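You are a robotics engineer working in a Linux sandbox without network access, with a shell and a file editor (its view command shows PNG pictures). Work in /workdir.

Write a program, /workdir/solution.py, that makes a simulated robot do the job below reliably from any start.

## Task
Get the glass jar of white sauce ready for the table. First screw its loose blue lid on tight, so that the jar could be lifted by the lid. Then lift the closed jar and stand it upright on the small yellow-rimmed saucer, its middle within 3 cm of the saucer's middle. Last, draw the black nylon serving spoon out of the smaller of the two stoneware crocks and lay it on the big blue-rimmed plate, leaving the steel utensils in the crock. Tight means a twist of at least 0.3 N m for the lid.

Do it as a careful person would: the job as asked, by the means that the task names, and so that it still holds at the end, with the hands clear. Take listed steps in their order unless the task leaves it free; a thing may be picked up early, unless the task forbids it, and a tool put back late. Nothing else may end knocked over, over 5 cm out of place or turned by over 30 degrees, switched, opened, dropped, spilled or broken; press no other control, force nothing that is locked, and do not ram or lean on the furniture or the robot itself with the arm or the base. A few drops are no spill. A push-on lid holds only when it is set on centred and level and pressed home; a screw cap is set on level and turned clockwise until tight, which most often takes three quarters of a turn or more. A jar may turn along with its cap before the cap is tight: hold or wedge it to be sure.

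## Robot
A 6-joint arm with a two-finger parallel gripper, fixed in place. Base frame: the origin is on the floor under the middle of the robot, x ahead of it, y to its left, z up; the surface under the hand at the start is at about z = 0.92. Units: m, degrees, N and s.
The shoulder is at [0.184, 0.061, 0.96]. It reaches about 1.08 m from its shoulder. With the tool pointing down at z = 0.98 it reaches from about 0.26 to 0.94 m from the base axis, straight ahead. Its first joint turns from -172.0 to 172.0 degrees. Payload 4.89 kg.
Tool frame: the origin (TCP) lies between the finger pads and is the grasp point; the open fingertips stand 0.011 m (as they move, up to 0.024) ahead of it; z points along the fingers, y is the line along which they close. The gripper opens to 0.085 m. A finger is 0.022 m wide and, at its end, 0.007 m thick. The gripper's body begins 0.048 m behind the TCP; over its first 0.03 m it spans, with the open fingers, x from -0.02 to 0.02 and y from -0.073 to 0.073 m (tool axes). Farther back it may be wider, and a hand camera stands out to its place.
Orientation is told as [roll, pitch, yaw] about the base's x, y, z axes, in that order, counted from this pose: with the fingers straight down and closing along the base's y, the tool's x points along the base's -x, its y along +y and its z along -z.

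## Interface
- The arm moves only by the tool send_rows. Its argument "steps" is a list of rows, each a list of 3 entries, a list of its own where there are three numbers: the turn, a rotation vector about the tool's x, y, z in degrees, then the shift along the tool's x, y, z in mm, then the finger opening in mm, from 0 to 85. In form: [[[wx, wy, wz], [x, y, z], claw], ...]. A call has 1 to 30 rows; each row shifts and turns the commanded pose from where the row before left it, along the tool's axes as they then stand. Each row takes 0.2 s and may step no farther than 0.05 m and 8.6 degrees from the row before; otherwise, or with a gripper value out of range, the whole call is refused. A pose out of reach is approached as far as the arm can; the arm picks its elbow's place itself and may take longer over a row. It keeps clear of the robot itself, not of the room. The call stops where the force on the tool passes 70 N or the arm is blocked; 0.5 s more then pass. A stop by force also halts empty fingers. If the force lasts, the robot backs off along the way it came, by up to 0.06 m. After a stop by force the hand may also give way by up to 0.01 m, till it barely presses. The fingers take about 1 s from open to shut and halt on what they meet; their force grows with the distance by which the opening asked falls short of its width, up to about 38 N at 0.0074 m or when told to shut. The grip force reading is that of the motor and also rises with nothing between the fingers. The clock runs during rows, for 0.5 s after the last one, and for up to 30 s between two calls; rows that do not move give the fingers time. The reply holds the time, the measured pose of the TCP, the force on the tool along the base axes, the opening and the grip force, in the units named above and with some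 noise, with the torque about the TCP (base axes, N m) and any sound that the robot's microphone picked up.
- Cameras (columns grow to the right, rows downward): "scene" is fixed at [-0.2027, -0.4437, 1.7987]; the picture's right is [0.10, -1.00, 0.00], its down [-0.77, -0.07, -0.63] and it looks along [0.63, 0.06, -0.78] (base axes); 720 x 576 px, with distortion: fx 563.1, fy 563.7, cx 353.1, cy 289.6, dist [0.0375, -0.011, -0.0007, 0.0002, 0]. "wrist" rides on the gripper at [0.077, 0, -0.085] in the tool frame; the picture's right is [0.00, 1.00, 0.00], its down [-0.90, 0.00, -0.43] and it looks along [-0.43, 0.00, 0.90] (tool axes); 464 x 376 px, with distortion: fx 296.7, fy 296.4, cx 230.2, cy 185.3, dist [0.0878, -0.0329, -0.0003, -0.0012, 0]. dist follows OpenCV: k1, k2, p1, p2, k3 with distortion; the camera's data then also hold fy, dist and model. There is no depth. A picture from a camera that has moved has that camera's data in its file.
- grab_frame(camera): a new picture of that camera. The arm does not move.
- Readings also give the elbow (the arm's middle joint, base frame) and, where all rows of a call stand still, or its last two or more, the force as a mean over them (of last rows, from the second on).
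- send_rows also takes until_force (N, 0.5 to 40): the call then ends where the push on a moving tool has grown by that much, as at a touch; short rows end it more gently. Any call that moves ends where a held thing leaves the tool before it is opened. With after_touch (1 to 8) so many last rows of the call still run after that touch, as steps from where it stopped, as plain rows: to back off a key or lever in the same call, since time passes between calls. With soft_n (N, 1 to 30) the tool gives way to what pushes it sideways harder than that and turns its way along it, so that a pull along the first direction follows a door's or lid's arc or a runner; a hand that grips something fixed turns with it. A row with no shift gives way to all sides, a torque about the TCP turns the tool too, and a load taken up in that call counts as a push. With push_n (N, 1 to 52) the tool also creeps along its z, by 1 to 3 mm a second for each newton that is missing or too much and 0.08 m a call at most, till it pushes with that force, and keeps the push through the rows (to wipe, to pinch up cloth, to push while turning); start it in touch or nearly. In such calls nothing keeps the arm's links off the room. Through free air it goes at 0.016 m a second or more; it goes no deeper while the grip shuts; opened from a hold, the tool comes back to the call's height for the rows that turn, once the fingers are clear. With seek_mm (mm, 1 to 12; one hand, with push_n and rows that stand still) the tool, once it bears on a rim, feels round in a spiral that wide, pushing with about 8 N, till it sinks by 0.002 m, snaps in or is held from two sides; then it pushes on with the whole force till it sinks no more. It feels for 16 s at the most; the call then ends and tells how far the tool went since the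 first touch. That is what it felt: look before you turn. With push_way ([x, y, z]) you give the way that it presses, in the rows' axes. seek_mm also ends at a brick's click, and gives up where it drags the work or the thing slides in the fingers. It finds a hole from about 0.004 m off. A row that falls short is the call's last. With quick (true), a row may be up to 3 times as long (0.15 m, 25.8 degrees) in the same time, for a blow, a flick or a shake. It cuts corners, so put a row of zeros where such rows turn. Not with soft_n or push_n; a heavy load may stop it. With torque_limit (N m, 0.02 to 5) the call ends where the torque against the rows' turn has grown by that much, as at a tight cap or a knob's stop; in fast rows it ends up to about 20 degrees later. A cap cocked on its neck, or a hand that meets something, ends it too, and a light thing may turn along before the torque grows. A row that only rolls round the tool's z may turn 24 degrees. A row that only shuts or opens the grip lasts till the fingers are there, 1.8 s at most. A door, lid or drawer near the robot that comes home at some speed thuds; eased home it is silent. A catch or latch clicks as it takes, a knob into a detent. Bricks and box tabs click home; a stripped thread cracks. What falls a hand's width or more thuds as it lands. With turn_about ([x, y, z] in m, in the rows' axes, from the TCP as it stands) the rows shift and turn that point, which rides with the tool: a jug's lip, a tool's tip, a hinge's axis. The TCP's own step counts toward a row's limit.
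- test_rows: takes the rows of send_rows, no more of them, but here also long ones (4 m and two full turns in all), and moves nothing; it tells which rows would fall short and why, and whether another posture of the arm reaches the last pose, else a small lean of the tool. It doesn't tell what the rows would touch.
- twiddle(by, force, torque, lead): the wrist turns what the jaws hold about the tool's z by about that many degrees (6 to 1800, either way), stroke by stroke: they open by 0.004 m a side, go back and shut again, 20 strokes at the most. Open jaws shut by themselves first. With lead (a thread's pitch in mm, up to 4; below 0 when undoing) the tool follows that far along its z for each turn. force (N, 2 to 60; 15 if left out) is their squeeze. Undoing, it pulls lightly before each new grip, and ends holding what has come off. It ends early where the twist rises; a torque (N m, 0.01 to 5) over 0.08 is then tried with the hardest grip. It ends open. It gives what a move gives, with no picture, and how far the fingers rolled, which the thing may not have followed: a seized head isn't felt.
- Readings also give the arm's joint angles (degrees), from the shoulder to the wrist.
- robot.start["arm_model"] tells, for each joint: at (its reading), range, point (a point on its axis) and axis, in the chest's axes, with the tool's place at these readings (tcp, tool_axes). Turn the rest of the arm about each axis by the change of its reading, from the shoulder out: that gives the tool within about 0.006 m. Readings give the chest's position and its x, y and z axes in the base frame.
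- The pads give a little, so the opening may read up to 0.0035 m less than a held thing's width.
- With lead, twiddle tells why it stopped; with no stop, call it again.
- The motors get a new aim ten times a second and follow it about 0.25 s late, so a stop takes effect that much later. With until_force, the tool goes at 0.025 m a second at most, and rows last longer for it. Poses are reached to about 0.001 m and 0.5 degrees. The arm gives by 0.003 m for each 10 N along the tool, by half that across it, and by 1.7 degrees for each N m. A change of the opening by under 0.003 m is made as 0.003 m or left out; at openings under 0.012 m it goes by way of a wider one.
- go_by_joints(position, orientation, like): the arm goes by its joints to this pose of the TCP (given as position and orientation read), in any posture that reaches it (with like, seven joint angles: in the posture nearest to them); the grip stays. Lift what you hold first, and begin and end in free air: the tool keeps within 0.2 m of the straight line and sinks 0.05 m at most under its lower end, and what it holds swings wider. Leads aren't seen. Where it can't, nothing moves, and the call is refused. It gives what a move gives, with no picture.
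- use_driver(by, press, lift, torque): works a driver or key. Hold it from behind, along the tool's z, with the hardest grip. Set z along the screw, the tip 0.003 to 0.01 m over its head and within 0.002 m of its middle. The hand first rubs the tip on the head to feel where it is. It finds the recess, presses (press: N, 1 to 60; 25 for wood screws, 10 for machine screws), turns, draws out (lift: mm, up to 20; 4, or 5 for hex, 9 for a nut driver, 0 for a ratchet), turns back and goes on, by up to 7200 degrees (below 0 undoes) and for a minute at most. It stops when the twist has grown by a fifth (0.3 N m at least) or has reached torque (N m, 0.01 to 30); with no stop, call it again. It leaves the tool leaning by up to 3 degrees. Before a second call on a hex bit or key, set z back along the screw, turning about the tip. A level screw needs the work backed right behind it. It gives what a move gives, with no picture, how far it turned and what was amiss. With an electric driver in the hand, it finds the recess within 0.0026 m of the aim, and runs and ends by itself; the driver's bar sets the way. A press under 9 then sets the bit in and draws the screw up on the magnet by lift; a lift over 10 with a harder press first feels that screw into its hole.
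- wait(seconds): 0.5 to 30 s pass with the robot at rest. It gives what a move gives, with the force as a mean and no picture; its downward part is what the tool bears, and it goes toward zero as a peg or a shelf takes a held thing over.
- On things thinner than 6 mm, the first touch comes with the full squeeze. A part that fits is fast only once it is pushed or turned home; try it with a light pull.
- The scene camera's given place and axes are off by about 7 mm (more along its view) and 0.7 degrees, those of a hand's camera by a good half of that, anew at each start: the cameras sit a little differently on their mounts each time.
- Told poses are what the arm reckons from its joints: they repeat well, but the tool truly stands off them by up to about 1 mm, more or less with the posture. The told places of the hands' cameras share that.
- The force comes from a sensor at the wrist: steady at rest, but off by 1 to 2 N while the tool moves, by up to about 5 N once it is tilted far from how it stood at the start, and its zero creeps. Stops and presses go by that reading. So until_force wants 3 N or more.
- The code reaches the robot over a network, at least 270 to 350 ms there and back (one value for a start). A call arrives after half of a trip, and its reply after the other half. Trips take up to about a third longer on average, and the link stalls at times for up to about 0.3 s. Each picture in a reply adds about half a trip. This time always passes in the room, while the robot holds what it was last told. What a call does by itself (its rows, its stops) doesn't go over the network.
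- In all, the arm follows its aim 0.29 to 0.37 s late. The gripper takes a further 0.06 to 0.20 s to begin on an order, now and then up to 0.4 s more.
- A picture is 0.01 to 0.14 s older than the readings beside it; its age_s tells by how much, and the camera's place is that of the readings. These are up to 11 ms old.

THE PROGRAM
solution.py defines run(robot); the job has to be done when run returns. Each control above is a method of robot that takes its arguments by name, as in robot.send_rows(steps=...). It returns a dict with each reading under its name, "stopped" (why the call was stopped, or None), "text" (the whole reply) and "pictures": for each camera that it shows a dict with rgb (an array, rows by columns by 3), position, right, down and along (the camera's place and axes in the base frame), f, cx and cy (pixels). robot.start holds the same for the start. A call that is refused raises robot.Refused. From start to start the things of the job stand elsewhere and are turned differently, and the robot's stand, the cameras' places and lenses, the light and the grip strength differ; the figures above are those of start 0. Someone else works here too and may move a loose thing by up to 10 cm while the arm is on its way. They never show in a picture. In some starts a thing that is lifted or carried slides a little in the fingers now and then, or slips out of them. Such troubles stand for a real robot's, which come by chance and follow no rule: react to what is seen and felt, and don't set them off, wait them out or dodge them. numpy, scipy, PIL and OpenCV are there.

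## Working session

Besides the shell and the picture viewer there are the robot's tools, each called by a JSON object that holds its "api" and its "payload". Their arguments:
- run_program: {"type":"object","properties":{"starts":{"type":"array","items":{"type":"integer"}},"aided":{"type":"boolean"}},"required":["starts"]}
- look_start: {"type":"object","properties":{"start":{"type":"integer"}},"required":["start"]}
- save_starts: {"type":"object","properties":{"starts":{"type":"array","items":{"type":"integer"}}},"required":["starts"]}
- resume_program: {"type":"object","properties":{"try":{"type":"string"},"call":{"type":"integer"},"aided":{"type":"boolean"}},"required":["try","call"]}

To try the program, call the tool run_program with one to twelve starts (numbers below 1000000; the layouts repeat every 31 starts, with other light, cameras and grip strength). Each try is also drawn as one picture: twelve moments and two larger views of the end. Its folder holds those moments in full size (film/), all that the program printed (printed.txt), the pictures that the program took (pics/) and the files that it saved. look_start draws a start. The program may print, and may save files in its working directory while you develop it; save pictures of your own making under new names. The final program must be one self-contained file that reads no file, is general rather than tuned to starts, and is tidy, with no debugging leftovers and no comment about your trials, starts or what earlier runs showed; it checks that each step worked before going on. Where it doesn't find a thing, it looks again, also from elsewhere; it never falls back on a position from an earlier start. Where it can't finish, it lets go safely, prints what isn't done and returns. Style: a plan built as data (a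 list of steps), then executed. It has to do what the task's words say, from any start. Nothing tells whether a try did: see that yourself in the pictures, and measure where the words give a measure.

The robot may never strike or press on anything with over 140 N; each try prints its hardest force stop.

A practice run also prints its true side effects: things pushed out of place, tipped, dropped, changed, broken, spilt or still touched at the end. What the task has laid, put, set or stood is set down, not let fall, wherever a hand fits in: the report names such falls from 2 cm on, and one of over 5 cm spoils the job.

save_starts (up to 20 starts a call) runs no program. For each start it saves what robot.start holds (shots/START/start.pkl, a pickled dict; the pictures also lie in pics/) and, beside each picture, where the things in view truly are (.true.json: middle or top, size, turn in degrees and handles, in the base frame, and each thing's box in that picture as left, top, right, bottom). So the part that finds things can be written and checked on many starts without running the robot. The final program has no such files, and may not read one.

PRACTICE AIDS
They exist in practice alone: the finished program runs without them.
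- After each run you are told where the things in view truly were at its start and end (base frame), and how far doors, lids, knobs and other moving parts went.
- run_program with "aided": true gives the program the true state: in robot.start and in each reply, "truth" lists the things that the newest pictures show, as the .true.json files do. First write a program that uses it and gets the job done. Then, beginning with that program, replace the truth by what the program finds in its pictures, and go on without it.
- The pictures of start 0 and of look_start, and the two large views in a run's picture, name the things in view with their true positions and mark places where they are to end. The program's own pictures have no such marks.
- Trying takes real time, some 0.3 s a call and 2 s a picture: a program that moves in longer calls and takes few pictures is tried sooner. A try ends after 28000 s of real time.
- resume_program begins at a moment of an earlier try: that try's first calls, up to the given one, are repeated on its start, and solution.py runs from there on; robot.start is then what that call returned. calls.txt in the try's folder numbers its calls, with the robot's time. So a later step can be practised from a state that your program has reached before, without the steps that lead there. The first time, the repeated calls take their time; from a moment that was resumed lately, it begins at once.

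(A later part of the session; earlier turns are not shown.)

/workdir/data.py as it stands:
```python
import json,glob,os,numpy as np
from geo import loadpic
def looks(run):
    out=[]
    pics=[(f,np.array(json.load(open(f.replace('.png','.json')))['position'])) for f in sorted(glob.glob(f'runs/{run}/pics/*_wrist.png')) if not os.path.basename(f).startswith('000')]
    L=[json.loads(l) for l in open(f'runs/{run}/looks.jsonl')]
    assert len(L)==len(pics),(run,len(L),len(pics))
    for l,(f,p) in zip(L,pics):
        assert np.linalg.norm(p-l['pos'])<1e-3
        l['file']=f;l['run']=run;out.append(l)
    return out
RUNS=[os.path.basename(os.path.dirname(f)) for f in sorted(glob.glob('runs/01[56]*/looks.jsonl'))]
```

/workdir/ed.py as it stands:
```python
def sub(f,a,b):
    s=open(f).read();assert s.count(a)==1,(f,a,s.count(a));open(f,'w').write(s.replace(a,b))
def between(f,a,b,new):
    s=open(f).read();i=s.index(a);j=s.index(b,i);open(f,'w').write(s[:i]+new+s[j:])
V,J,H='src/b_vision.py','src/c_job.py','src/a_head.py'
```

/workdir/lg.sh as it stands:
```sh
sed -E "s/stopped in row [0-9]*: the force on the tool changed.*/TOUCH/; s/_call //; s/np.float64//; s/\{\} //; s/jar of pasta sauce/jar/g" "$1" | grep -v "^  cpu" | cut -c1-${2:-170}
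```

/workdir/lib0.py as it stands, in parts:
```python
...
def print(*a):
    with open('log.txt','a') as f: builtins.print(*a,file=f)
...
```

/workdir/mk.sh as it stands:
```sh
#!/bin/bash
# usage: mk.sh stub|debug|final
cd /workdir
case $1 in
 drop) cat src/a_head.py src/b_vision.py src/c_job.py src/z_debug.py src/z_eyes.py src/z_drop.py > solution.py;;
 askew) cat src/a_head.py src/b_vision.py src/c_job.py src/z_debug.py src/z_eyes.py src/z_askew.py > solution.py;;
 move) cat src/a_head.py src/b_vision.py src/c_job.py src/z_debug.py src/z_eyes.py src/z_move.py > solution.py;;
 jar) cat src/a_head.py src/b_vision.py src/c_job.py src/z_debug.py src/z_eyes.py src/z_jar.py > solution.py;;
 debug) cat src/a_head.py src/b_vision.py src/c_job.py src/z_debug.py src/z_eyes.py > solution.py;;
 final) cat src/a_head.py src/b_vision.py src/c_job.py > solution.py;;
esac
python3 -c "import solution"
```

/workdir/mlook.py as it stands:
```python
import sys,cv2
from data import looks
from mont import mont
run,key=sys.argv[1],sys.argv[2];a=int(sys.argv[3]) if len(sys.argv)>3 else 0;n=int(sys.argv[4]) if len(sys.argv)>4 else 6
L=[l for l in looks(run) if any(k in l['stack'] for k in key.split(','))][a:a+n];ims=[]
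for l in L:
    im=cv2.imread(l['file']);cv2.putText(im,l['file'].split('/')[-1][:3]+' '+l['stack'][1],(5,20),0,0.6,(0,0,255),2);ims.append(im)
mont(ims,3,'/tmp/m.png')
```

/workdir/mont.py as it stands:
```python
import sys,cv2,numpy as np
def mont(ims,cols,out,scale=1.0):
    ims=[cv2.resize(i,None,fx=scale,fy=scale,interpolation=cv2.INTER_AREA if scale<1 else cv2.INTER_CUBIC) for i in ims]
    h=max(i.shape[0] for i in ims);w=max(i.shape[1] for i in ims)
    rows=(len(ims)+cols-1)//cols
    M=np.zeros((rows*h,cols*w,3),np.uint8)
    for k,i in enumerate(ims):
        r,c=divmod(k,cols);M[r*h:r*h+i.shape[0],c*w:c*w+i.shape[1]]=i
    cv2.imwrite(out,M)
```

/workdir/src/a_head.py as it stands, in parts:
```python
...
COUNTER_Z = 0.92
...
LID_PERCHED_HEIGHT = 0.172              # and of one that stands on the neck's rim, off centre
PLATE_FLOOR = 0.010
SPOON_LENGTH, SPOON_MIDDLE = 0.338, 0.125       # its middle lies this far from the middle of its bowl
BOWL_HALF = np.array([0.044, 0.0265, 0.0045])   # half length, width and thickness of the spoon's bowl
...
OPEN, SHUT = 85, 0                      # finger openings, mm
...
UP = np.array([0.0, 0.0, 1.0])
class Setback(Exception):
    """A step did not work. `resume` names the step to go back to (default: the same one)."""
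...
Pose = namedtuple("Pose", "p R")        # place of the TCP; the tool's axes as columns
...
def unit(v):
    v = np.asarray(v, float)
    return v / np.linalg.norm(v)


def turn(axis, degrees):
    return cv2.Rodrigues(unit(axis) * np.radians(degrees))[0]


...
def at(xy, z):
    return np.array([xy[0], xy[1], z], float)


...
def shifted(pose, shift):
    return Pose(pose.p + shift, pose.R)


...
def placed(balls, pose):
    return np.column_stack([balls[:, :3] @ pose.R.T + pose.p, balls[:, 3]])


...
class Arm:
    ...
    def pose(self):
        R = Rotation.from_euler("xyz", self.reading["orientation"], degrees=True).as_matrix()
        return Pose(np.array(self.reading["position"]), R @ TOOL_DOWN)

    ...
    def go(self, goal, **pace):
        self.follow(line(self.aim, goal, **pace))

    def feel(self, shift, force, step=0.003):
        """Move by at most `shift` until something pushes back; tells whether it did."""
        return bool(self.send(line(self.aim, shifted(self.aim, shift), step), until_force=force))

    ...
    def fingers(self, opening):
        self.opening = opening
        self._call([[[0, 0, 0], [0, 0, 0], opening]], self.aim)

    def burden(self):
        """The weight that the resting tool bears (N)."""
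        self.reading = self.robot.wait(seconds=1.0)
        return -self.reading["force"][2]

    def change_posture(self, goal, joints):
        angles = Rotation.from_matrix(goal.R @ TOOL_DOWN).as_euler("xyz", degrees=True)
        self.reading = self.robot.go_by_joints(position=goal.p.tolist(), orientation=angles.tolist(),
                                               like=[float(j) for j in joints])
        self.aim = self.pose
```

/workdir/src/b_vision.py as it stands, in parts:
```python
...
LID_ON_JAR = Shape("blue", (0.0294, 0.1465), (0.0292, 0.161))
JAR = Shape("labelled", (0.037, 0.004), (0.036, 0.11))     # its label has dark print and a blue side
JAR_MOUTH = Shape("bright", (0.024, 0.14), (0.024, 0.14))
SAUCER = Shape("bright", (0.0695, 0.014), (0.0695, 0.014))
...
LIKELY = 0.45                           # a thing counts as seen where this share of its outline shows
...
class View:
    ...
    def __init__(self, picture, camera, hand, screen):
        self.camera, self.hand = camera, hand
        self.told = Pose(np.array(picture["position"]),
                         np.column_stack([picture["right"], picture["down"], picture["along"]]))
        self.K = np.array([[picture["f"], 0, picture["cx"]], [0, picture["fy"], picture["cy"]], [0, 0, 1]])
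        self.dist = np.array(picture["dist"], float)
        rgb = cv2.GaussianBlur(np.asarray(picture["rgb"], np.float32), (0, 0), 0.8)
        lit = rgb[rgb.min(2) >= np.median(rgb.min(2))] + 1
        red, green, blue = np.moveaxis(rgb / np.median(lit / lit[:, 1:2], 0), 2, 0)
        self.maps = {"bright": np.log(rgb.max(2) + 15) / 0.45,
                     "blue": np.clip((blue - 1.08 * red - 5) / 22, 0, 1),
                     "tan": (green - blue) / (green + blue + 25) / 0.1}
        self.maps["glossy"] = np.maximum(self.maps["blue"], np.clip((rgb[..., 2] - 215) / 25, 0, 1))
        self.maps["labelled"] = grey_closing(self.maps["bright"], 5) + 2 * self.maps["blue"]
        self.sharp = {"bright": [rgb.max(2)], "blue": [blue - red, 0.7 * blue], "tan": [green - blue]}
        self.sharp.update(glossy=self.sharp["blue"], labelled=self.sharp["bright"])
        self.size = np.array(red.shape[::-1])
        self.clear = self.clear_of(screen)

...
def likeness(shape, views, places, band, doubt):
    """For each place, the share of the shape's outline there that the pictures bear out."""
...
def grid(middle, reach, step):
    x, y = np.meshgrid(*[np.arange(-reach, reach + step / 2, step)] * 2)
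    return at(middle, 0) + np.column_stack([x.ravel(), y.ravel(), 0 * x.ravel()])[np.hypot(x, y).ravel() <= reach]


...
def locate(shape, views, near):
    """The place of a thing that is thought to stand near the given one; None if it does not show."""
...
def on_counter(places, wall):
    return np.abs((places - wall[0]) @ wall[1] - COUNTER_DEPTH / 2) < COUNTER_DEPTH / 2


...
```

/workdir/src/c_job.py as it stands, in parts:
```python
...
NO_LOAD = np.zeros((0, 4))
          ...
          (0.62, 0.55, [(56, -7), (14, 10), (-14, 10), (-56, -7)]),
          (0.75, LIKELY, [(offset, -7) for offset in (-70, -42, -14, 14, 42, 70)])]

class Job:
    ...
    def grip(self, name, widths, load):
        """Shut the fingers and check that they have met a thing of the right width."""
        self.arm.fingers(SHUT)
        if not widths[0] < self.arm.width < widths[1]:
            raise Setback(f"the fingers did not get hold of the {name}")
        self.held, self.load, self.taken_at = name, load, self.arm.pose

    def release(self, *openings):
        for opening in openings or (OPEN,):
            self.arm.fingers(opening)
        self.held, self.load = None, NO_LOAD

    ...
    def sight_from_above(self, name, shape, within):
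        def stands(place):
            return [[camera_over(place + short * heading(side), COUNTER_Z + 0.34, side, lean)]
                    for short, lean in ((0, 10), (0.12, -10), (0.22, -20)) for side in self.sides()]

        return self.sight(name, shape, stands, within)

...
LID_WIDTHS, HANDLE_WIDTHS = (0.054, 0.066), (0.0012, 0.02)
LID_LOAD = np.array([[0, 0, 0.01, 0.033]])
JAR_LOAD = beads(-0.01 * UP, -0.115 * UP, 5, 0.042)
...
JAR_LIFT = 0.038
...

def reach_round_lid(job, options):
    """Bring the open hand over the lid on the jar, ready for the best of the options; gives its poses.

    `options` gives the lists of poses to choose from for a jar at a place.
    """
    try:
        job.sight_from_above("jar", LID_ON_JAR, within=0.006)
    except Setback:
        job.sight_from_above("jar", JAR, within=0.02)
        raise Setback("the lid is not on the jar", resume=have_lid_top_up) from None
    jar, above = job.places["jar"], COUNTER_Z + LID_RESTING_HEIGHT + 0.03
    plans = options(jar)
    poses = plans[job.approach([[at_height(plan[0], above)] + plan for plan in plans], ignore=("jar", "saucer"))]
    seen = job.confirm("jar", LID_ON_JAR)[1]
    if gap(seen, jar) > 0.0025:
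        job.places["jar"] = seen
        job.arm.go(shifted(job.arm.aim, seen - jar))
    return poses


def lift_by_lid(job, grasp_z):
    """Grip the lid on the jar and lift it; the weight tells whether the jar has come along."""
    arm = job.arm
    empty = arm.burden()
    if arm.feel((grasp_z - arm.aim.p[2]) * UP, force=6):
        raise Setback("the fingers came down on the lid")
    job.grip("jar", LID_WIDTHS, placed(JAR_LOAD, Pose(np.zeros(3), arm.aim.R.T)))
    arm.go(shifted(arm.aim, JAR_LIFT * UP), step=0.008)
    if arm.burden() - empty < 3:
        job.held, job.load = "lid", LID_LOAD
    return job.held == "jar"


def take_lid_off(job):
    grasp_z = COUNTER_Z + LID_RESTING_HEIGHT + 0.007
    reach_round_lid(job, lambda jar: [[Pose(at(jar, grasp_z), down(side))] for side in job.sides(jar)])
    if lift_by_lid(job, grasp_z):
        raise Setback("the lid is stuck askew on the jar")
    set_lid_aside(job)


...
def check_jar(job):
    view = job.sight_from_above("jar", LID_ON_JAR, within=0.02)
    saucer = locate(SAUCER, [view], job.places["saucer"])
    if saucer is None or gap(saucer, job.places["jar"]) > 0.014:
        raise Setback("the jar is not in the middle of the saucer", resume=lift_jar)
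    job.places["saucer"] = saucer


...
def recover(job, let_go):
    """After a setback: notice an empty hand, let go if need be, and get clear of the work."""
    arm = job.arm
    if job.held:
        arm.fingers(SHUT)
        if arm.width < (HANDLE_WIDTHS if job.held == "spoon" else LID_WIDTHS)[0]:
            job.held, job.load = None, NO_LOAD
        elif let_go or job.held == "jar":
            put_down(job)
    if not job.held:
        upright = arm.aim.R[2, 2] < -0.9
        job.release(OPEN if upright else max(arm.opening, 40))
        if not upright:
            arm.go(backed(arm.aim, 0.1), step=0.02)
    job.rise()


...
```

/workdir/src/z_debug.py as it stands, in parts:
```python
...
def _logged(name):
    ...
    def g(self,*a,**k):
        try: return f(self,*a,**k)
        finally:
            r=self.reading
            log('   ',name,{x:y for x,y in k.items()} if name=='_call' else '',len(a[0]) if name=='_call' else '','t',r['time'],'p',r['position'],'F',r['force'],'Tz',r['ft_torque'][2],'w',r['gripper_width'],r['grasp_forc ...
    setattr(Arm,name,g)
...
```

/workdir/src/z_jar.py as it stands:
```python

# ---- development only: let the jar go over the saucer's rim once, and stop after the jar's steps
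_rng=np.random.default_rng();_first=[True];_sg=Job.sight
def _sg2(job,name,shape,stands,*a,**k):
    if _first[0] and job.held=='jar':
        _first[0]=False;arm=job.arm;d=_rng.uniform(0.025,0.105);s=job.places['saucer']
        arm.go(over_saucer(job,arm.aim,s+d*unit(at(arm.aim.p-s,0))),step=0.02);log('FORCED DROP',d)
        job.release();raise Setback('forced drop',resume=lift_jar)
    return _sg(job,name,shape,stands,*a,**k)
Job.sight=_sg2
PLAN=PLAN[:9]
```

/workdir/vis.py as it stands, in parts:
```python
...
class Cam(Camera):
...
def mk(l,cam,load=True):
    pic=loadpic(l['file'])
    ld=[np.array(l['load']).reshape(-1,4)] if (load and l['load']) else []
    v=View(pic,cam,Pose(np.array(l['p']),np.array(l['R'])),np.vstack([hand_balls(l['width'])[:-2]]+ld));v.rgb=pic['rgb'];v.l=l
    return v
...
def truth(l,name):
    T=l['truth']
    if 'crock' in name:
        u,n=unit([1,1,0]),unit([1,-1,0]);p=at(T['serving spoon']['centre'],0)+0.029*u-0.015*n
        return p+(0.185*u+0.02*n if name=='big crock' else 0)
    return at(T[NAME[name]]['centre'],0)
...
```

```bash
cd /workdir && ./lg.sh runs/035_start128/log.txt 230 | grep -B7 -m1 SETBACK; head -c 900 runs/035_start132/calls.txt; echo; for sh in LID_ON_JAR LID JAR JAR_MOUTH SAUCER PLATE; do echo -n "$sh: "; grep -h "locate $sh " runs/02[1-9]*/log.txt runs/03[0-4]*/log.txt | grep err | awk '{print $3}' | sort | uniq -c | head -9 | awk '{printf "%s×%s ",$2,$1}'; echo; done
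```

```text
  look ['survey', 'look_around', 'g']
    9 t 101.5 p [0.539, 0.1565, 1.3154] F [0.6, -0.5, -0.4] Tz 0.03 w 0.0852 0.2 j7 -16.7
    approach option 0 of 9 cpu 0.0
  look ['survey', 'look_around', 'g']
      find_thing JAR 0.47 [ 0.3641 -0.6257] err [-6.9  1.3]
STEP calibrate the hand's camera
    26 t 110.2 p [0.2111, -0.5424, 1.1628] F [-0.1, -0.4, -0.4] Tz 0.0 w 0.0852 0.0 j7 -102.9
SETBACK Setback('the arm did not get where it was sent (it fell short)')
1 1.0 s send_rows
2 1.4 s test_rows
3 5.4 s send_rows
4 5.8 s grab_frame
5 6.4 s test_rows
6 6.8 s test_rows
7 7.1 s test_rows
8 7.5 s test_rows
9 7.8 s test_rows
10 8.2 s test_rows
11 8.6 s test_rows
12 8.9 s test_rows
13 9.3 s test_rows
14 9.7 s test_rows
15 10.1 s test_rows
16 12.9 s send_rows
17 13.2 s grab_frame
18 13.8 s test_rows
19 14.2 s test_rows
20 14.6 s test_rows
21 15.0 s test_rows
22 15.4 s test_rows
23 15.8 s test_rows
24 16.1 s test_rows
25 16.5 s test_rows
26 16.9 s test_rows
27 17.2 s test_rows
28 17.6 s test_rows
29 18.0 s test_rows
30 18.4 s test_rows
31 18.7 s test_rows
32 19.1 s test_rows
33 19.5 s test_rows
34 19.9 s test_rows
35 20.2 s test_rows
36 20.6 s test_rows
37 21.0 s test_rows
38 21.4 s test_rows
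39 24.2 s send_rows
40 24.6 s grab_frame
41 25.1 s test_rows
42 25.5 s test_rows
43 25.9 s test_rows
44 26.3 s test_rows
45 26.7 s test_rows
46 27.1 s test_rows

LID_ON_JAR: 0.47×1 0.48×2 0.50×1 0.56×2 0.67×2 0.70×1 0.71×1 0.74×1 0.76×2 
LID: 0.65×1 0.66×1 0.71×1 0.75×1 0.76×1 0.77×5 0.78×10 0.79×10 0.80×508 
JAR: 0.45×1 0.62×1 0.76×1 0.77×1 0.78×5 0.79×17 0.80×92 0.81×13 0.82×20 
JAR_MOUTH: 0.67×1 0.73×1 0.74×3 0.75×8 0.76×16 0.77×23 0.78×30 0.79×17 0.80×6 
SAUCER: 0.47×1 0.56×1 0.59×1 0.67×1 0.69×24 0.70×29 0.71×1 0.73×3 0.74×3 
PLATE: 0.46×1 0.55×1 0.56×2 0.59×6 0.60×2 0.61×10 0.62×12 0.63×10 0.64×4 
```

```bash
cd /workdir && grep -E "find_thing|crocks" runs/035_start128/log.txt | head; grep -B2 -A3 -E "locate LID_ON_JAR 0.(4[5-9]|5|6).*err" runs/02[1-9]*/log.txt runs/03[0-4]*/log.txt | grep "locate LID_ON" | cut -c1-130; grep -m1 -B3 "SETBACK" runs/035_start128/log.txt | cut -c1-400;  python3 mlook.py 035_start128 survey 0 6
```

```text
      crocks [0.61 0.61] {'crock': [0.687, -0.667], 'big crock': [0.836, -0.554]}
      find_thing PLATE 0.89 [ 0.498 -0.397] err [-8.  0.]
      find_thing SAUCER 0.67 [ 0.2509 -0.7812] err [-7.1 -0.2]
      find_thing JAR 0.42 None 
      find_thing LID 0.81 [ 0.1446 -0.5567] err [-10.4  -4.7]
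      find_thing JAR 0.43 None 
      find_thing JAR 0.47 [ 0.3641 -0.6257] err [-6.9  1.3]
      crocks [0.68 0.65] {'crock': [0.69, -0.665], 'big crock': [0.836, -0.549]}
runs/022_start31/log.txt:      locate LID_ON_JAR 0.56 [ 0.4518 -0.5667] err [-0.2 -3.7]
runs/022_start42/log.txt:      locate LID_ON_JAR 0.67 [ 0.3647 -0.7179] err [-0.3 -3.9]
runs/029_start64/log.txt:      locate LID_ON_JAR 0.47 [ 0.4506 -0.4558] err [-43.4 -37.8]
runs/029_start64/log.txt:      locate LID_ON_JAR 0.48 [ 0.4928 -0.4626] err [ -1.2 -44.6]
runs/029_start76/log.txt:      locate LID_ON_JAR 0.48 [ 0.3575 -0.6558] err [-11.5 104.2]
runs/030_start72/log.txt:      locate LID_ON_JAR 0.67 [ 0.4403 -0.5808] err [ 3.3 -1.8]
runs/034_start125/log.txt:      locate LID_ON_JAR 0.56 [ 0.4916 -0.4393] err [2.6 2.7]
runs/034_start126/log.txt:      locate LID_ON_JAR 0.50 [ 0.1645 -0.7566] err [1.5 0.4]
  cpu 9.9
STEP calibrate the hand's camera
    _call {} 26 t 110.2 p [0.2111, -0.5424, 1.1628] F [-0.1, -0.4, -0.4] Tz 0.0 w 0.0852 0.0 j7 -102.9
SETBACK Setback('the arm did not get where it was sent (it fell short)')
```

View /tmp/m.png

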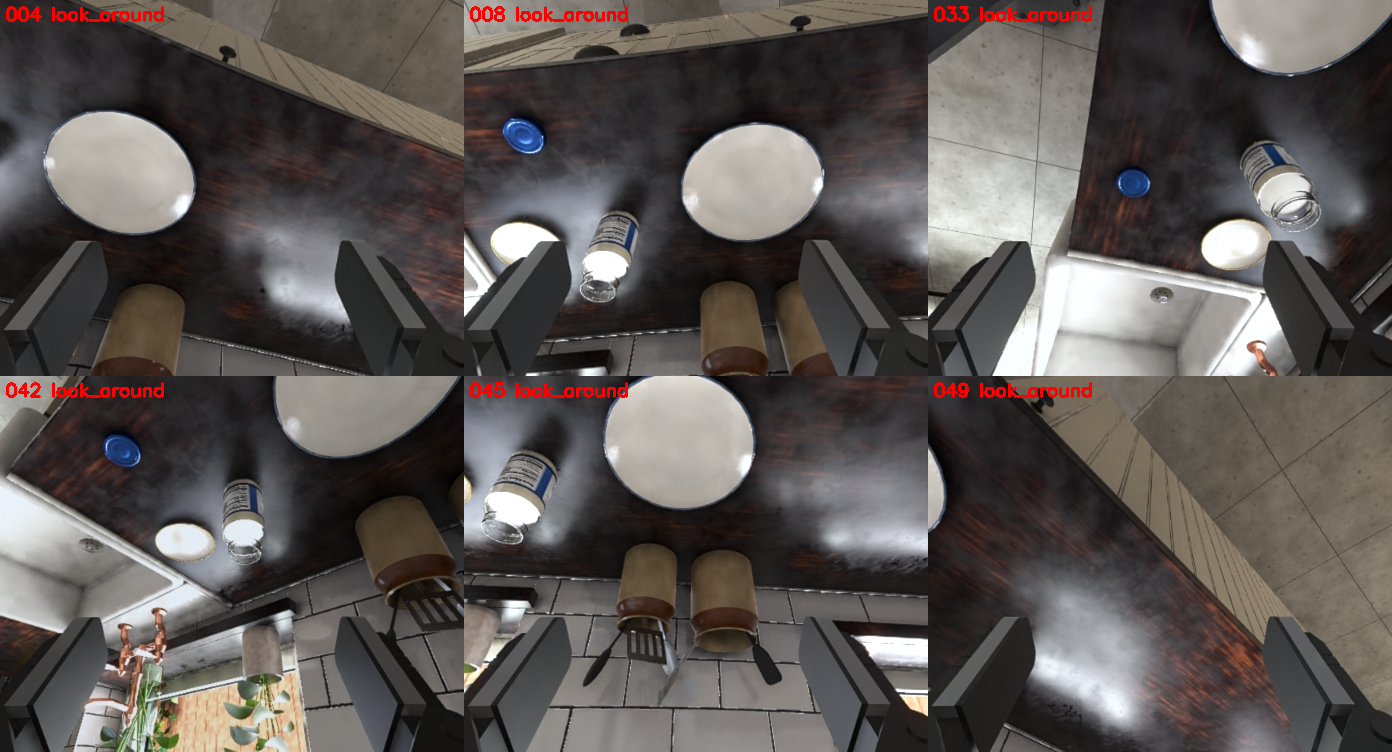

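```bash
cd /workdir && cat > t34.py <<'EOF'
# margins of the survey's jar finder for several tone maps
from vis import *
import glob,os,sys,pickle
from multiprocessing import Pool
runs={}
for f in sorted(glob.glob('runs/*/looks.jsonl')):
    r=f.split('/')[1];runs[r.split('start')[1]]=r
def tones(v):
    b,bl,lab=v.maps['bright'],v.maps['blue'],v.maps['labelled']
    g=np.hypot(*np.gradient(b))
    o={'lab':lab,'lab*2':2*lab}
    for c,k,w in ((0.12,9,1),(0.2,9,1),(0.2,13,1),(0.3,13,2),(0.2,17,1.5)):
        e=grey_closing(np.clip(g/c,0,1),k)
        o['e%s/%s/%s'%(c,k,w)]=lab+w*e
    return o
def one(r):
    try: L=[l for l in looks(r) if l['stack'][0]=='survey'][:5]
    except Exception as e: return None
    if len(L)<5 or 'jar of pasta sauce' not in L[-1]['truth']: return None
    cam=Cam();V=[mk(l,cam) for l in L];t=truth(L[-1],'jar');cr=[truth(L[-1],'crock'),truth(L[-1],'big crock')]
    out_=unit([-1,1,0]);wall=(cr[0]-WALL*out_,out_)
    P=grid((0.06,0),1.0,0.008);P=P[(cdist(P,cr).min(1)>0.097)&on_counter(P,wall)];near=np.linalg.norm(P-t,axis=1)<0.02;far=np.linalg.norm(P-t,axis=1)>0.1
    T=[tones(v) for v in V];out={}
    for k in T[0]:
        for v,x in zip(V,T): v.maps['x']=x[k]
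        s=likeness(JAR._replace(tone='x'),V,P,0.007,doubt=14);out[k]=(s[near].max(),s[far].max(),s[~near&~far].max())
    return r,out
WALL=0.085
if __name__=='__main__':
    with Pool(2) as p: R=[x for x in p.map(one,list(runs.values())) if x]
    print(len(R))
    for k in R[0][1]:
        a=np.array([o[k] for _,o in R]);print(k,'true',np.sort(a[:,0])[:5].round(2),'false',np.sort(a[:,1])[-5:].round(2),'margin',np.sort(a[:,0]-a[:,1])[:4].round(2),'close',np.sort(a[:,0]-a[:,2])[:3].round(2))
EOF
time OMP_NUM_THREADS=1 python3 t34.py
```

```text
75
lab true [0.42 0.61 0.62 0.62 0.65] false [0.48 0.48 0.51 0.53 0.55] margin [0.01 0.18 0.2  0.22] close [0.02 0.09 0.12]
lab*2 true [0.46 0.65 0.67 0.67 0.7 ] false [0.58 0.6  0.61 0.61 0.63] margin [-0.02  0.17  0.17  0.21] close [-0.12  0.07  0.09]
e0.12/9/1 true [0.49 0.67 0.68 0.7  0.71] false [0.48 0.48 0.5  0.51 0.53] margin [0.11 0.25 0.28 0.29] close [0.09 0.11 0.15]
e0.2/9/1 true [0.54 0.7  0.72 0.73 0.74] false [0.48 0.49 0.51 0.52 0.53] margin [0.15 0.26 0.28 0.3 ] close [0.07 0.11 0.15]
e0.2/13/1 true [0.54 0.71 0.72 0.73 0.74] false [0.48 0.5  0.51 0.52 0.53] margin [0.15 0.26 0.29 0.32] close [0.08 0.1  0.15]
e0.3/13/2 true [0.64 0.7  0.74 0.74 0.76] false [0.51 0.51 0.53 0.53 0.55] margin [0.26 0.28 0.28 0.29] close [0.05 0.08 0.11]
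e0.2/17/1.5 true [0.59 0.76 0.77 0.77 0.77] false [0.51 0.51 0.51 0.52 0.53] margin [0.21 0.29 0.32 0.32] close [0.07 0.1  0.15]
real	2m40.075s
user	4m55.506s
sys	0m13.941s
```

```bash
cd /workdir && cat > /tmp/e5.py <<'EOF'
from ed import *
sub(V,'''        self.maps["labelled"] = grey_closing(self.maps["bright"], 5) + 2 * self.maps["blue"]
''','''        busy = grey_closing(np.minimum(np.hypot(*np.gradient(self.maps["bright"])) / 0.27, 1), 15)
        self.maps["labelled"] = grey_closing(self.maps["bright"], 5) + 2 * (self.maps["blue"] + busy)
''')
sub(V,'# its label has dark print and a blue side','# light, blue or printed, where glare is smooth')
EOF
PYTHONPATH=. python3 /tmp/e5.py; OMP_NUM_THREADS=1 python3 t33.py; sed -i "s/^    o={'lab':lab.*/    return {'lab':lab}/" t34.py; OMP_NUM_THREADS=1 python3 t34.py
```

```text
sight 142
   bright near median 3.15 [5.1 5.4 5.6 5.9 6.9 8.2]
   bright moved median 3.10 [5.2 5.5 7.5 7.6 8.2 9.9]
   score median 0.80 [0.62 0.77 0.78 0.78 0.78]
   label near median 3.00 [4.9 5.1 5.3 5.5 5.8 6.3]
   label moved median 3.00 [ 5.4  5.5  6.   6.4  8.  14.3]
   score median 0.80 [0.62 0.71 0.76 0.76 0.78]
confirm 63
   bright near median 2.10 [3.8 3.8 4.  4.1 4.3 4.8]
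   bright moved median 2.20 [ 3.9  4.1  4.3  4.5  4.8 29.5]
   score median 0.83 [0.79 0.81 0.81 0.82 0.82]
   label near median 2.40 [4.3 4.3 4.3 4.4 4.8 5.2]
   label moved median 2.60 [4.2 4.3 4.3 4.4 4.6 5.2]
   score median 0.84 [0.82 0.83 0.83 0.83 0.83]
75
lab true [0.63 0.71 0.77 0.78 0.78] false [0.51 0.51 0.53 0.53 0.54] margin [0.25 0.29 0.3  0.3 ] close [0.05 0.1  0.1 ]
```

```bash
cd /workdir && cat > /tmp/e6.py <<'EOF'
from ed import *
sub(J,'(0.75, LIKELY, [(offset','(0.75, 0.38, [(offset')
between(J,'    try:\n        job.sight_from_above("jar", LID_ON_JAR, within=0.006)','    jar, above = job.places["jar"], COUNTER_Z + LID_RESTING','    sight_lid_on_jar(job)\n')
sub(J,'def reach_round_lid(job, options):','''def sight_lid_on_jar(job):
    """Look for it where it was, then all over the counter; failing that, for the jar without it."""
    for _ in range(2):
        with suppress(Setback):
            return job.sight_from_above("jar", LID_ON_JAR, within=0.006)
    job.sight_from_above("jar", JAR, within=0.02)
    raise Setback("the lid is not on the jar", resume=have_lid_top_up)


def reach_round_lid(job, options):''')
sub(J,'''    view = job.sight_from_above("jar", LID_ON_JAR, within=0.02)
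    saucer = locate(SAUCER, [view], job.places["saucer"])
''','''    saucer = locate(SAUCER, [sight_lid_on_jar(job)], job.places["saucer"])
''')
sub(J,'''        if arm.width < (HANDLE_WIDTHS if job.held == "spoon" else LID_WIDTHS)[0]:
            job.held, job.load = None, NO_LOAD
''','''        if arm.width < (HANDLE_WIDTHS if job.held == "spoon" else LID_WIDTHS)[0]:
            job.places[job.held] = at(arm.pose.p, 0)
            job.held, job.load = None, NO_LOAD
''')
between(H,'    def burden(self):','    def change_posture','''    def burden(self):
        """What the resting tool bears: the weight (N), and its torque about the TCP (N m)."""
        self.reading = self.robot.wait(seconds=1.0)
        return np.array([-self.reading["force"][2], *self.reading["ft_torque"]])

''')
between(J,'def lift_by_lid(job, grasp_z):','def take_lid_off','''def lift_by_lid(job, grasp_z):
    """Grip the lid on the jar and lift it. The weight tells whether the jar has come along, and hangs plumb."""
    arm = job.arm
    empty = arm.burden()
    if arm.feel((grasp_z - arm.aim.p[2]) * UP, force=6):
        raise Setback("the fingers came down on the lid")
    job.grip("jar", LID_WIDTHS, placed(JAR_LOAD, Pose(np.zeros(3), arm.aim.R.T)))
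    arm.go(shifted(arm.aim, JAR_LIFT * UP), step=0.008)
    weight, *torque = arm.burden() - empty
    if weight < 3:
        job.held, job.load = "lid", LID_LOAD
        return False
    slant = np.degrees(np.arctan2(np.hypot(*torque[:2]) / weight, JAR_WEIGHT_DEPTH))
    if slant > 8:
        arm.go(Pose(arm.aim.p, turn(at(torque, 0), min(slant, 25)) @ arm.aim.R), swing=2.0)
    return True


''')
sub(H,'PLATE_FLOOR = 0.010\n','JAR_WEIGHT_DEPTH = 0.095                # the full jar\'s weight acts this far under its lid\nPLATE_FLOOR = 0.010\n')
sub('src/z_debug.py',"'Tz',r['ft_torque'][2],","'Tz',r['ft_torque'][2] if name!='burden' else r['ft_torque'],")
sub('src/z_jar.py',"d=_rng.uniform(0.025,0.105)","d=_rng.uniform(0.06,0.09)")
sub('src/z_jar.py',"job.release();raise Setback('forced drop',resume=lift_jar)","arm.fingers(OPEN);raise Setback('forced drop')")
EOF
PYTHONPATH=. python3 /tmp/e6.py; grep -n "resume=have_lid_top_up" src/c_job.py | wc -l; ./mk.sh jar; sed -n '/^def reach_round_lid/,/^def lift_by/p' src/c_job.py
```

```text
6
def reach_round_lid(job, options):
    """Bring the open hand over the lid on the jar, ready for the best of the options; gives its poses.

    `options` gives the lists of poses to choose from for a jar at a place.
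    """
    sight_lid_on_jar(job)
    jar, above = job.places["jar"], COUNTER_Z + LID_RESTING_HEIGHT + 0.03
    plans = options(jar)
    poses = plans[job.approach([[at_height(plan[0], above)] + plan for plan in plans], ignore=("jar", "saucer"))]
    seen = job.confirm("jar", LID_ON_JAR)[1]
    if gap(seen, jar) > 0.0025:
        job.places["jar"] = seen
        job.arm.go(shifted(job.arm.aim, seen - jar))
    return poses


def lift_by_lid(job, grasp_z):
```

{"api": "run_program", "payload": {"starts": [128,130,132,135,136,137,138,139], "aided": true}}

```text
start 128: the program ran to its end; ended at 587 s after 533 calls; force stops 0; side effects: pasta sauce jar tipped; pasta sauce jar was dropped, not set down; picture: runs/036_start128/film.png
truly, at the start (base frame, m): jar of pasta sauce middle [0.371, -0.627, 0.999], turned -21.0 degrees; saucer middle [0.258, -0.781, 0.929], turned -124.0 degrees; serving spoon middle [0.685, -0.696, 1.077], turned -130.0 degrees; dinner plate middle [0.506, -0.397, 0.932], turned 62.0 degrees
truly, at the end (base frame, m): jar of pasta sauce middle [0.347, -0.602, 0.958], turned -32.0 degrees; saucer middle [0.261, -0.776, 0.929], turned -125.0 degrees; serving spoon middle [0.685, -0.696, 1.077], turned -130.0 degrees; dinner plate middle [0.506, -0.397, 0.932], turned 62.0 degrees; lid middle [0.386, -0.538, 0.958], turned 149.0 degrees; slotted turner middle [0.671, -0.647, 1.073], turned 117.0 degrees; serving spoon middle [0.718, -0.655, 1.064], turned -1.0 degrees; small stoneware crock middle [0.694, -0.666, 1.016], turned 135.0 degrees; slotted turner middle [0.814, -0.583, 1.092], turned -149.0 degrees
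stand the jar on the saucer: forced drop
lift the jar: the lid is not on the jar
have the lid lie top up: there is no clear way for the arm
have the lid lie top up: there is no clear way for the arm
have the lid lie top up: there is no clear way for the arm
have the lid lie top up: there is no clear way for the arm
Not done: have the lid lie top up; pick up the lid; set the lid on the jar; screw the lid tight; lift the jar; stand the jar on the saucer; check the jar on the saucer.

start 130: the program ran to its end; ended at 639 s after 674 calls; force stops 0; side effects: pasta sauce jar tipped; pasta sauce jar was dropped, not set down; picture: runs/036_start130/film.png
truly, at the start (base frame, m): jar of pasta sauce middle [0.453, -0.373, 0.999], turned -92.0 degrees; saucer middle [0.185, -0.516, 0.929], turned -62.0 degrees; serving spoon middle [0.685, -0.626, 1.077], turned -130.0 degrees; dinner plate middle [0.544, -0.137, 0.932], turned 133.0 degrees; lid middle [0.277, -0.359, 0.927], turned 135.0 degrees
truly, at the end (base frame, m): jar of pasta sauce middle [0.34, -0.418, 0.958], turned 118.0 degrees; saucer middle [0.177, -0.521, 0.929], turned -61.0 degrees; serving spoon middle [0.685, -0.626, 1.077], turned -130.0 degrees; dinner plate middle [0.544, -0.137, 0.932], turned 133.0 degrees
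truly, parts that move: sink-side top drawer slides from 0 (shut) to 420 (open) mm: 0 at the start, 0 to 0 on the way, 0 at the end
stand the jar on the saucer: forced drop
lift the jar: the lid is not on the jar
have the lid lie top up: the lid is not where it was
have the lid lie top up: could not find the lid
have the lid lie top up: could not find the lid
have the lid lie top up: could not find the lid
Not done: have the lid lie top up; pick up the lid; set the lid on the jar; screw the lid tight; lift the jar; stand the jar on the saucer; check the jar on the saucer.

start 132: the program ran to its end; ended at 375 s after 299 calls; force stops 0; side effects: none; picture: runs/036_start132/film.png
truly, at the start (base frame, m): jar of pasta sauce middle [0.317, -0.489, 0.999], turned 5.0 degrees; saucer middle [0.048, -0.564, 0.929], turned -95.0 degrees; serving spoon middle [0.614, -0.626, 1.077], turned -130.0 degrees; dinner plate middle [0.576, -0.16, 0.932], turned 135.0 degrees; lid middle [0.257, -0.308, 0.927], turned 135.0 degrees
truly, at the end (base frame, m): jar of pasta sauce middle [0.048, -0.558, 1.006], turned -44.0 degrees; saucer middle [0.049, -0.558, 0.929], turned -103.0 degrees; serving spoon middle [0.614, -0.626, 1.077], turned -130.0 degrees; dinner plate middle [0.576, -0.16, 0.932], turned 135.0 degrees; lid middle [0.048, -0.558, 1.082], turned 176.0 degrees
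truly, parts that move: hot tap turns from 0 (shut) to 80 (open) degrees: 0 at the start, 0 to 0 on the way, 0 at the end
stand the jar on the saucer: forced drop
stand the jar on the saucer: the saucer is not where it was
Done: the closed jar stands on the saucer and the black spoon lies on the plate.

start 135: the program ran to its end; ended at 278 s after 180 calls; force stops 0; side effects: none; picture: runs/036_start135/film.png
truly, at the start (base frame, m): jar of pasta sauce middle [0.487, -0.45, 0.999], turned 6.0 degrees; saucer middle [0.366, -0.717, 0.929], turned 9.0 degrees; serving spoon middle [0.685, -0.626, 1.077], turned -130.0 degrees; dinner plate middle [0.573, -0.185, 0.932], turned -39.0 degrees; slotted turner middle [0.671, -0.576, 1.073], turned 117.0 degrees; lid middle [0.255, -0.382, 0.927], turned 135.0 degrees; serving spoon middle [0.718, -0.585, 1.064], turned -1.0 degrees; slotted turner middle [0.814, -0.512, 1.092], turned -149.0 degrees; small stoneware crock middle [0.694, -0.595, 1.016], turned 135.0 degrees; spatula middle [0.855, -0.449, 1.07], turned 29.0 degrees
truly, at the end (base frame, m): jar of pasta sauce middle [0.361, -0.735, 1.009], turned -29.0 degrees; saucer middle [0.371, -0.72, 0.929], turned 13.0 degrees; serving spoon middle [0.685, -0.626, 1.077], turned -130.0 degrees; dinner plate middle [0.573, -0.185, 0.932], turned -39.0 degrees; lid middle [0.363, -0.728, 1.084], turned -167.0 degrees; geranium pot middle [0.467, -0.999, 1.183], turned 135.0 degrees; hot tap middle [0.168, -1.066, 1.079], turned to 0.0 degrees (shut 0.0, open 80.0); slotted turner middle [0.671, -0.576, 1.073], turned 117.0 degrees; tap spout middle [0.067, -1.092, 1.193], turned to 0.0 degrees (shut -45.0, open 45.0);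 small stoneware crock middle [0.694, -0.595, 1.016], turned 135.0 degrees
truly, parts that move: hot tap turns from 0 (shut) to 80 (open) degrees: 0 at the start, 0 to 0 on the way, 0 at the end; tap spout turns from -45 (shut) to 45 (open) degrees: 0 at the start, 0 to 0 on the way, 0 at the end
stand the jar on the saucer: forced drop
Done: the closed jar stands on the saucer and the black spoon lies on the plate.

start 136: the program ran to its end; ended at 807 s after 806 calls; force stops 0; side effects: pasta sauce jar tipped; pasta sauce jar was dropped, not set down; picture: runs/036_start136/film.png
truly, at the start (base frame, m): jar of pasta sauce middle [0.293, -0.381, 0.999], turned -48.0 degrees; saucer middle [0.185, -0.697, 0.929], turned -56.0 degrees; serving spoon middle [0.649, -0.661, 1.077], turned -130.0 degrees; dinner plate middle [0.537, -0.257, 0.932], turned -87.0 degrees; lid middle [0.243, -0.498, 0.927], turned 135.0 degrees
truly, at the end (base frame, m): jar of pasta sauce middle [0.261, -0.52, 0.958], turned 137.0 degrees; saucer middle [0.187, -0.701, 0.929], turned -51.0 degrees; serving spoon middle [0.649, -0.661, 1.077], turned -130.0 degrees; dinner plate middle [0.537, -0.257, 0.932], turned -87.0 degrees; lid middle [0.314, -0.466, 0.958], turned 136.0 degrees; slotted turner middle [0.635, -0.611, 1.073], turned 117.0 degrees; serving spoon middle [0.683, -0.62, 1.064], turned -1.0 degrees; small stoneware crock middle [0.659, -0.631, 1.016], turned 135.0 degrees
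stand the jar on the saucer: forced drop
lift the jar: the lid is not on the jar
have the lid lie top up: the lid is not where it was
have the lid lie top up: the lid is not where it was
have the lid lie top up: the lid is not where it was
have the lid lie top up: the lid is not where it was
Not done: have the lid lie top up; pick up the lid; set the lid on the jar; screw the lid tight; lift the jar; stand the jar on the saucer; check the jar on the saucer.

start 137: the program ran to its end; ended at 326 s after 206 calls; force stops 0; side effects: none; picture: runs/036_start137/film.png
truly, at the start (base frame, m): jar of pasta sauce middle [0.462, -0.537, 0.999], turned 6.0 degrees; saucer middle [0.313, -0.619, 0.929], turned -43.0 degrees; serving spoon middle [0.685, -0.626, 1.077], turned -130.0 degrees; dinner plate middle [0.631, -0.255, 0.932], turned 44.0 degrees; lid middle [0.265, -0.371, 0.927], turned 135.0 degrees
truly, at the end (base frame, m): jar of pasta sauce middle [0.309, -0.618, 1.006], turned -26.0 degrees; saucer middle [0.317, -0.617, 0.929], turned -46.0 degrees; serving spoon middle [0.685, -0.626, 1.077], turned -130.0 degrees; dinner plate middle [0.631, -0.255, 0.932], turned 44.0 degrees; lid middle [0.309, -0.618, 1.082], turned -163.0 degrees; slotted turner middle [0.671, -0.576, 1.073], turned 117.0 degrees; geranium pot middle [0.467, -0.999, 1.183], turned 135.0 degrees; small stoneware crock middle [0.694, -0.595, 1.016], turned 135.0 degrees; blind cord pull middle [0.544, -0.849, 1.462], turned to 0.0 degrees (shut -1.0, open 40.0); serving spoon middle [0.718, -0.585, 1.064], turned -1.0 degrees
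truly, parts that move: blind cord pull turns from -1 (shut) to 40 (open) degrees: 0 at the start, 0 to 0 on the way, 0 at the end
pick up the lid: the held thing slipped out of the fingers
stand the jar on the saucer: forced drop
lift the jar: the fingers did not get hold of the jar
Done: the closed jar stands on the saucer and the black spoon lies on the plate.

start 138: the program ran to its end; ended at 267 s after 196 calls; force stops 0; side effects: none; picture: runs/036_start138/film.png
truly, at the start (base frame, m): jar of pasta sauce middle [0.383, -0.59, 0.999], turned 59.0 degrees; saucer middle [0.056, -0.633, 0.929], turned 130.0 degrees; serving spoon middle [0.649, -0.661, 1.077], turned -130.0 degrees; dinner plate middle [0.524, -0.284, 0.932], turned 13.0 degrees; lid middle [0.115, -0.522, 0.927], turned 135.0 degrees; slotted turner middle [0.635, -0.611, 1.073], turned 117.0 degrees
truly, at the end (base frame, m): jar of pasta sauce middle [0.056, -0.628, 1.006], turned 19.0 degrees; saucer middle [0.056, -0.628, 0.929], turned 128.0 degrees; serving spoon middle [0.649, -0.661, 1.077], turned -130.0 degrees; dinner plate middle [0.524, -0.284, 0.932], turned 13.0 degrees; lid middle [0.056, -0.628, 1.082], turned -170.0 degrees; hot tap middle [0.133, -1.102, 1.079], turned to 0.0 degrees (shut 0.0, open 80.0); tap spout middle [0.031, -1.127, 1.193], turned to 0.0 degrees (shut -45.0, open 45.0)
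truly, parts that move: hot tap turns from 0 (shut) to 80 (open) degrees: 0 at the start, 0 to 0 on the way, 0 at the end; tap spout turns from -45 (shut) to 45 (open) degrees: 0 at the start, 0 to 0 on the way, 0 at the end
stand the jar on the saucer: forced drop
Done: the closed jar stands on the saucer and the black spoon lies on the plate.

start 139: the program ran to its end; ended at 1573 s after 2069 calls; force stops 0; side effects: pasta sauce jar tipped; pasta sauce jar was dropped, not set down; picture: runs/036_start139/film.png
truly, at the start (base frame, m): jar of pasta sauce middle [0.439, -0.388, 0.999], turned -130.0 degrees; saucer middle [0.086, -0.614, 0.929], turned -162.0 degrees; serving spoon middle [0.579, -0.661, 1.077], turned -130.0 degrees; dinner plate middle [0.532, -0.204, 0.932], turned 135.0 degrees; lid middle [0.214, -0.352, 0.927], turned 135.0 degrees; slotted turner middle [0.564, -0.611, 1.073], turned 117.0 degrees
truly, at the end (base frame, m): jar of pasta sauce middle [0.234, -0.506, 0.958], turned 129.0 degrees; serving spoon middle [0.579, -0.661, 1.077], turned -130.0 degrees; dinner plate middle [0.532, -0.204, 0.932], turned 135.0 degrees
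truly, parts that move: sink-side top drawer slides from 0 (shut) to 420 (open) mm: 0 at the start, 0 to 0 on the way, 0 at the end
stand the jar on the saucer: forced drop
lift the jar: the jar is not where it was
lift the jar: could not find the jar
lift the jar: could not find the jar
lift the jar: could not find the jar
Not done: lift the jar; stand the jar on the saucer; check the jar on the saucer.
```

```bash
cd /workdir && for s in 128 130 136 139; do grep FORCED runs/036_start$s/log.txt; done; for s in 132 135 137 138; do echo == $s; ./lg.sh runs/036_start$s/log.txt 150 | sed -n '/STEP lift the jar/,$p' | grep -E "FORCED|SETBACK|burden|moved (jar|sauc)|SAUCER" | sed -E 's/t [0-9.]+ p \[[^]]*\]//; s/ w 0.*//'| tr -s ' ' | uniq | head -30; done
```

```text
FORCED DROP 0.08110560918916646
FORCED DROP 0.07144850509839726
FORCED DROP 0.06676627361080696
FORCED DROP 0.06464608505001061
== 132
 locate SAUCER 0.80 [ 0.0498 -0.564 ] err [1.8 0. ]
 burden F [-0.2, 0.6, -0.9] Tz [-0.07, -0.01, -0.01]
 burden F [-0.9, -0.1, -7.5] Tz [0.02, -0.11, -0.03]
FORCED DROP 0.06203681795649021
SETBACK Setback('forced drop')
 moved jar [0.315, -0.488, 0.999] [0.151, -0.534, 0.999] -32.0 0
 moved saucer [0.048, -0.564, 0.929] [0.049, -0.558, 0.929] -103.0 0
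 locate SAUCER 0.79 [ 0.05 -0.5575] err [1. 0.5]
 burden F [-0.9, 0.1, -0.4] Tz [0.0, -0.13, -0.02]
 burden F [-0.9, -1.0, -7.8] Tz [0.14, -0.11, -0.03]
 moved jar [0.151, -0.534, 0.999] [0.05, -0.544, 1.039] -43.0 11
 locate SAUCER 0.60 None 
 moved jar [0.05, -0.544, 1.039] [0.065, -0.632, 1.039] -42.0 11
 locate SAUCER 0.67 [ 0.0501 -0.5576] err [1.1 0.4]
 moved jar [0.065, -0.632, 1.039] [0.05, -0.543, 1.039] -43.0 11
 locate SAUCER 0.53 None 
 moved jar [0.05, -0.543, 1.039] [0.035, -0.454, 1.039] -45.0 11
 locate SAUCER 0.29 None 
 moved jar [0.035, -0.454, 1.039] [-0.047, -0.56, 1.04] -12.0 11
 locate SAUCER 0.67 [ 0.0506 -0.5582] err [ 1.6 -0.2]
 moved jar [-0.047, -0.56, 1.04] [0.04, -0.547, 1.04] -3.0 11
 locate SAUCER 0.60 None 
 moved jar [0.04, -0.547, 1.04] [0.127, -0.533, 1.04] 6.0 11
 locate SAUCER 0.74 [ 0.0502 -0.5575] err [1.2 0.5]
 moved jar [0.127, -0.533, 1.04] [0.039, -0.546, 1.04] -4.0 11
 locate SAUCER 0.58 None 
SETBACK Setback('the saucer is not where it was')
 moved jar [0.039, -0.546, 1.04] [0.15, -0.535, 0.999] -33.0 0
 find_thing SAUCER 0.65 [ 0.0502 -0.5568] err [1.2 1.2]
 locate SAUCER 0.78 [ 0.0503 -0.5576] err [1.3 0.4]
== 135
 locate SAUCER 0.80 [ 0.3646 -0.7171] err [-1.4 -0.1]
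 burden F [0.1, 0.2, 0.0] Tz [-0.02, 0.03, 0.01]
 burden F [0.5, -0.1, -7.0] Tz [0.03, 0.09, 0.0]
FORCED DROP 0.07857869135696163
SETBACK Setback('forced drop')
 moved jar [0.486, -0.452, 0.999] [0.406, -0.608, 1.003] -22.0 20
 moved saucer [0.366, -0.717, 0.929] [0.371, -0.72, 0.929] 13.0 0
 locate SAUCER 0.73 [ 0.3693 -0.72 ] err [-1.7 -0. ]
 burden F [-0.2, -0.2, 0.0] Tz [0.05, -0.01, -0.01]
 burden F [-0.2, 0.2, -7.2] Tz [0.08, -0.04, -0.01]
 moved jar [0.406, -0.608, 1.003] [0.365, -0.732, 1.032] -28.0 9
 locate SAUCER 0.70 [ 0.3691 -0.7198] err [-1.9 0.2]
 moved jar [0.365, -0.732, 1.032] [0.361, -0.735, 1.009] -29.0 5
 locate SAUCER 0.80 [ 0.3692 -0.7196] err [-1.8 0.4]
== 137
 locate SAUCER 0.80 [ 0.3129 -0.6188] err [-0.1 0.2]
 burden F [0.2, 0.3, 0.3] Tz [-0.05, 0.03, 0.02]
 burden F [-0.1, -0.2, -7.6] Tz [0.04, -0.01, -0.01]
FORCED DROP 0.07751760573267244
SETBACK Setback('forced drop')
 moved jar [0.461, -0.536, 0.999] [0.419, -0.573, 1.004] -19.0 24
 moved saucer [0.313, -0.619, 0.929] [0.317, -0.617, 0.929] -46.0 0
 locate SAUCER 0.70 [ 0.3177 -0.6159] err [0.7 1.1]
 burden F [0.0, -0.3, 0.6] Tz [0.04, 0.0, 0.05]
SETBACK Setback('the fingers did not get hold of the jar')
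 locate SAUCER 0.74 [ 0.3174 -0.6162] err [0.4 0.8]
 burden F [0.0, 0.3, 0.4] Tz [-0.04, 0.0, 0.03]
 burden F [0.0, 0.2, -7.0] Tz [0.0, -0.14, -0.01]
 moved jar [0.421, -0.572, 1.003] [0.315, -0.618, 1.029] -26.0 4
 locate SAUCER 0.70 [ 0.3172 -0.6157] err [0.2 1.3]
 moved jar [0.315, -0.618, 1.029] [0.309, -0.618, 1.006] -26.0 0
 locate SAUCER 0.80 [ 0.3173 -0.616 ] err [0.3 1. ]
== 138
 locate SAUCER 0.80 [ 0.0561 -0.6321] err [0.1 0.9]
 burden F [0.2, 0.5, 0.5] Tz [-0.03, 0.03, -0.02]
 burden F [0.2, 0.2, -6.6] Tz [-0.02, 0.05, -0.03]
FORCED DROP 0.08797038146016138
SETBACK Setback('forced drop')
 moved jar [0.384, -0.589, 0.999] [0.164, -0.622, 0.999] 28.0 0
 moved saucer [0.056, -0.633, 0.929] [0.056, -0.628, 0.929] 128.0 0
 locate SAUCER 0.79 [ 0.0566 -0.6271] err [0.6 0.9]
 burden F [0.3, 0.0, 0.8] Tz [0.0, 0.05, -0.02]
 burden F [0.4, 0.2, -7.1] Tz [-0.02, 0.06, -0.02]
 moved jar [0.164, -0.622, 0.999] [0.056, -0.628, 1.037] 19.0 0
 locate SAUCER 0.70 [ 0.0567 -0.6266] err [0.7 1.4]
 moved jar [0.056, -0.628, 1.037] [0.056, -0.628, 1.006] 19.0 0
 locate SAUCER 0.80 [ 0.0568 -0.627 ] err [0.8 1. ]
```

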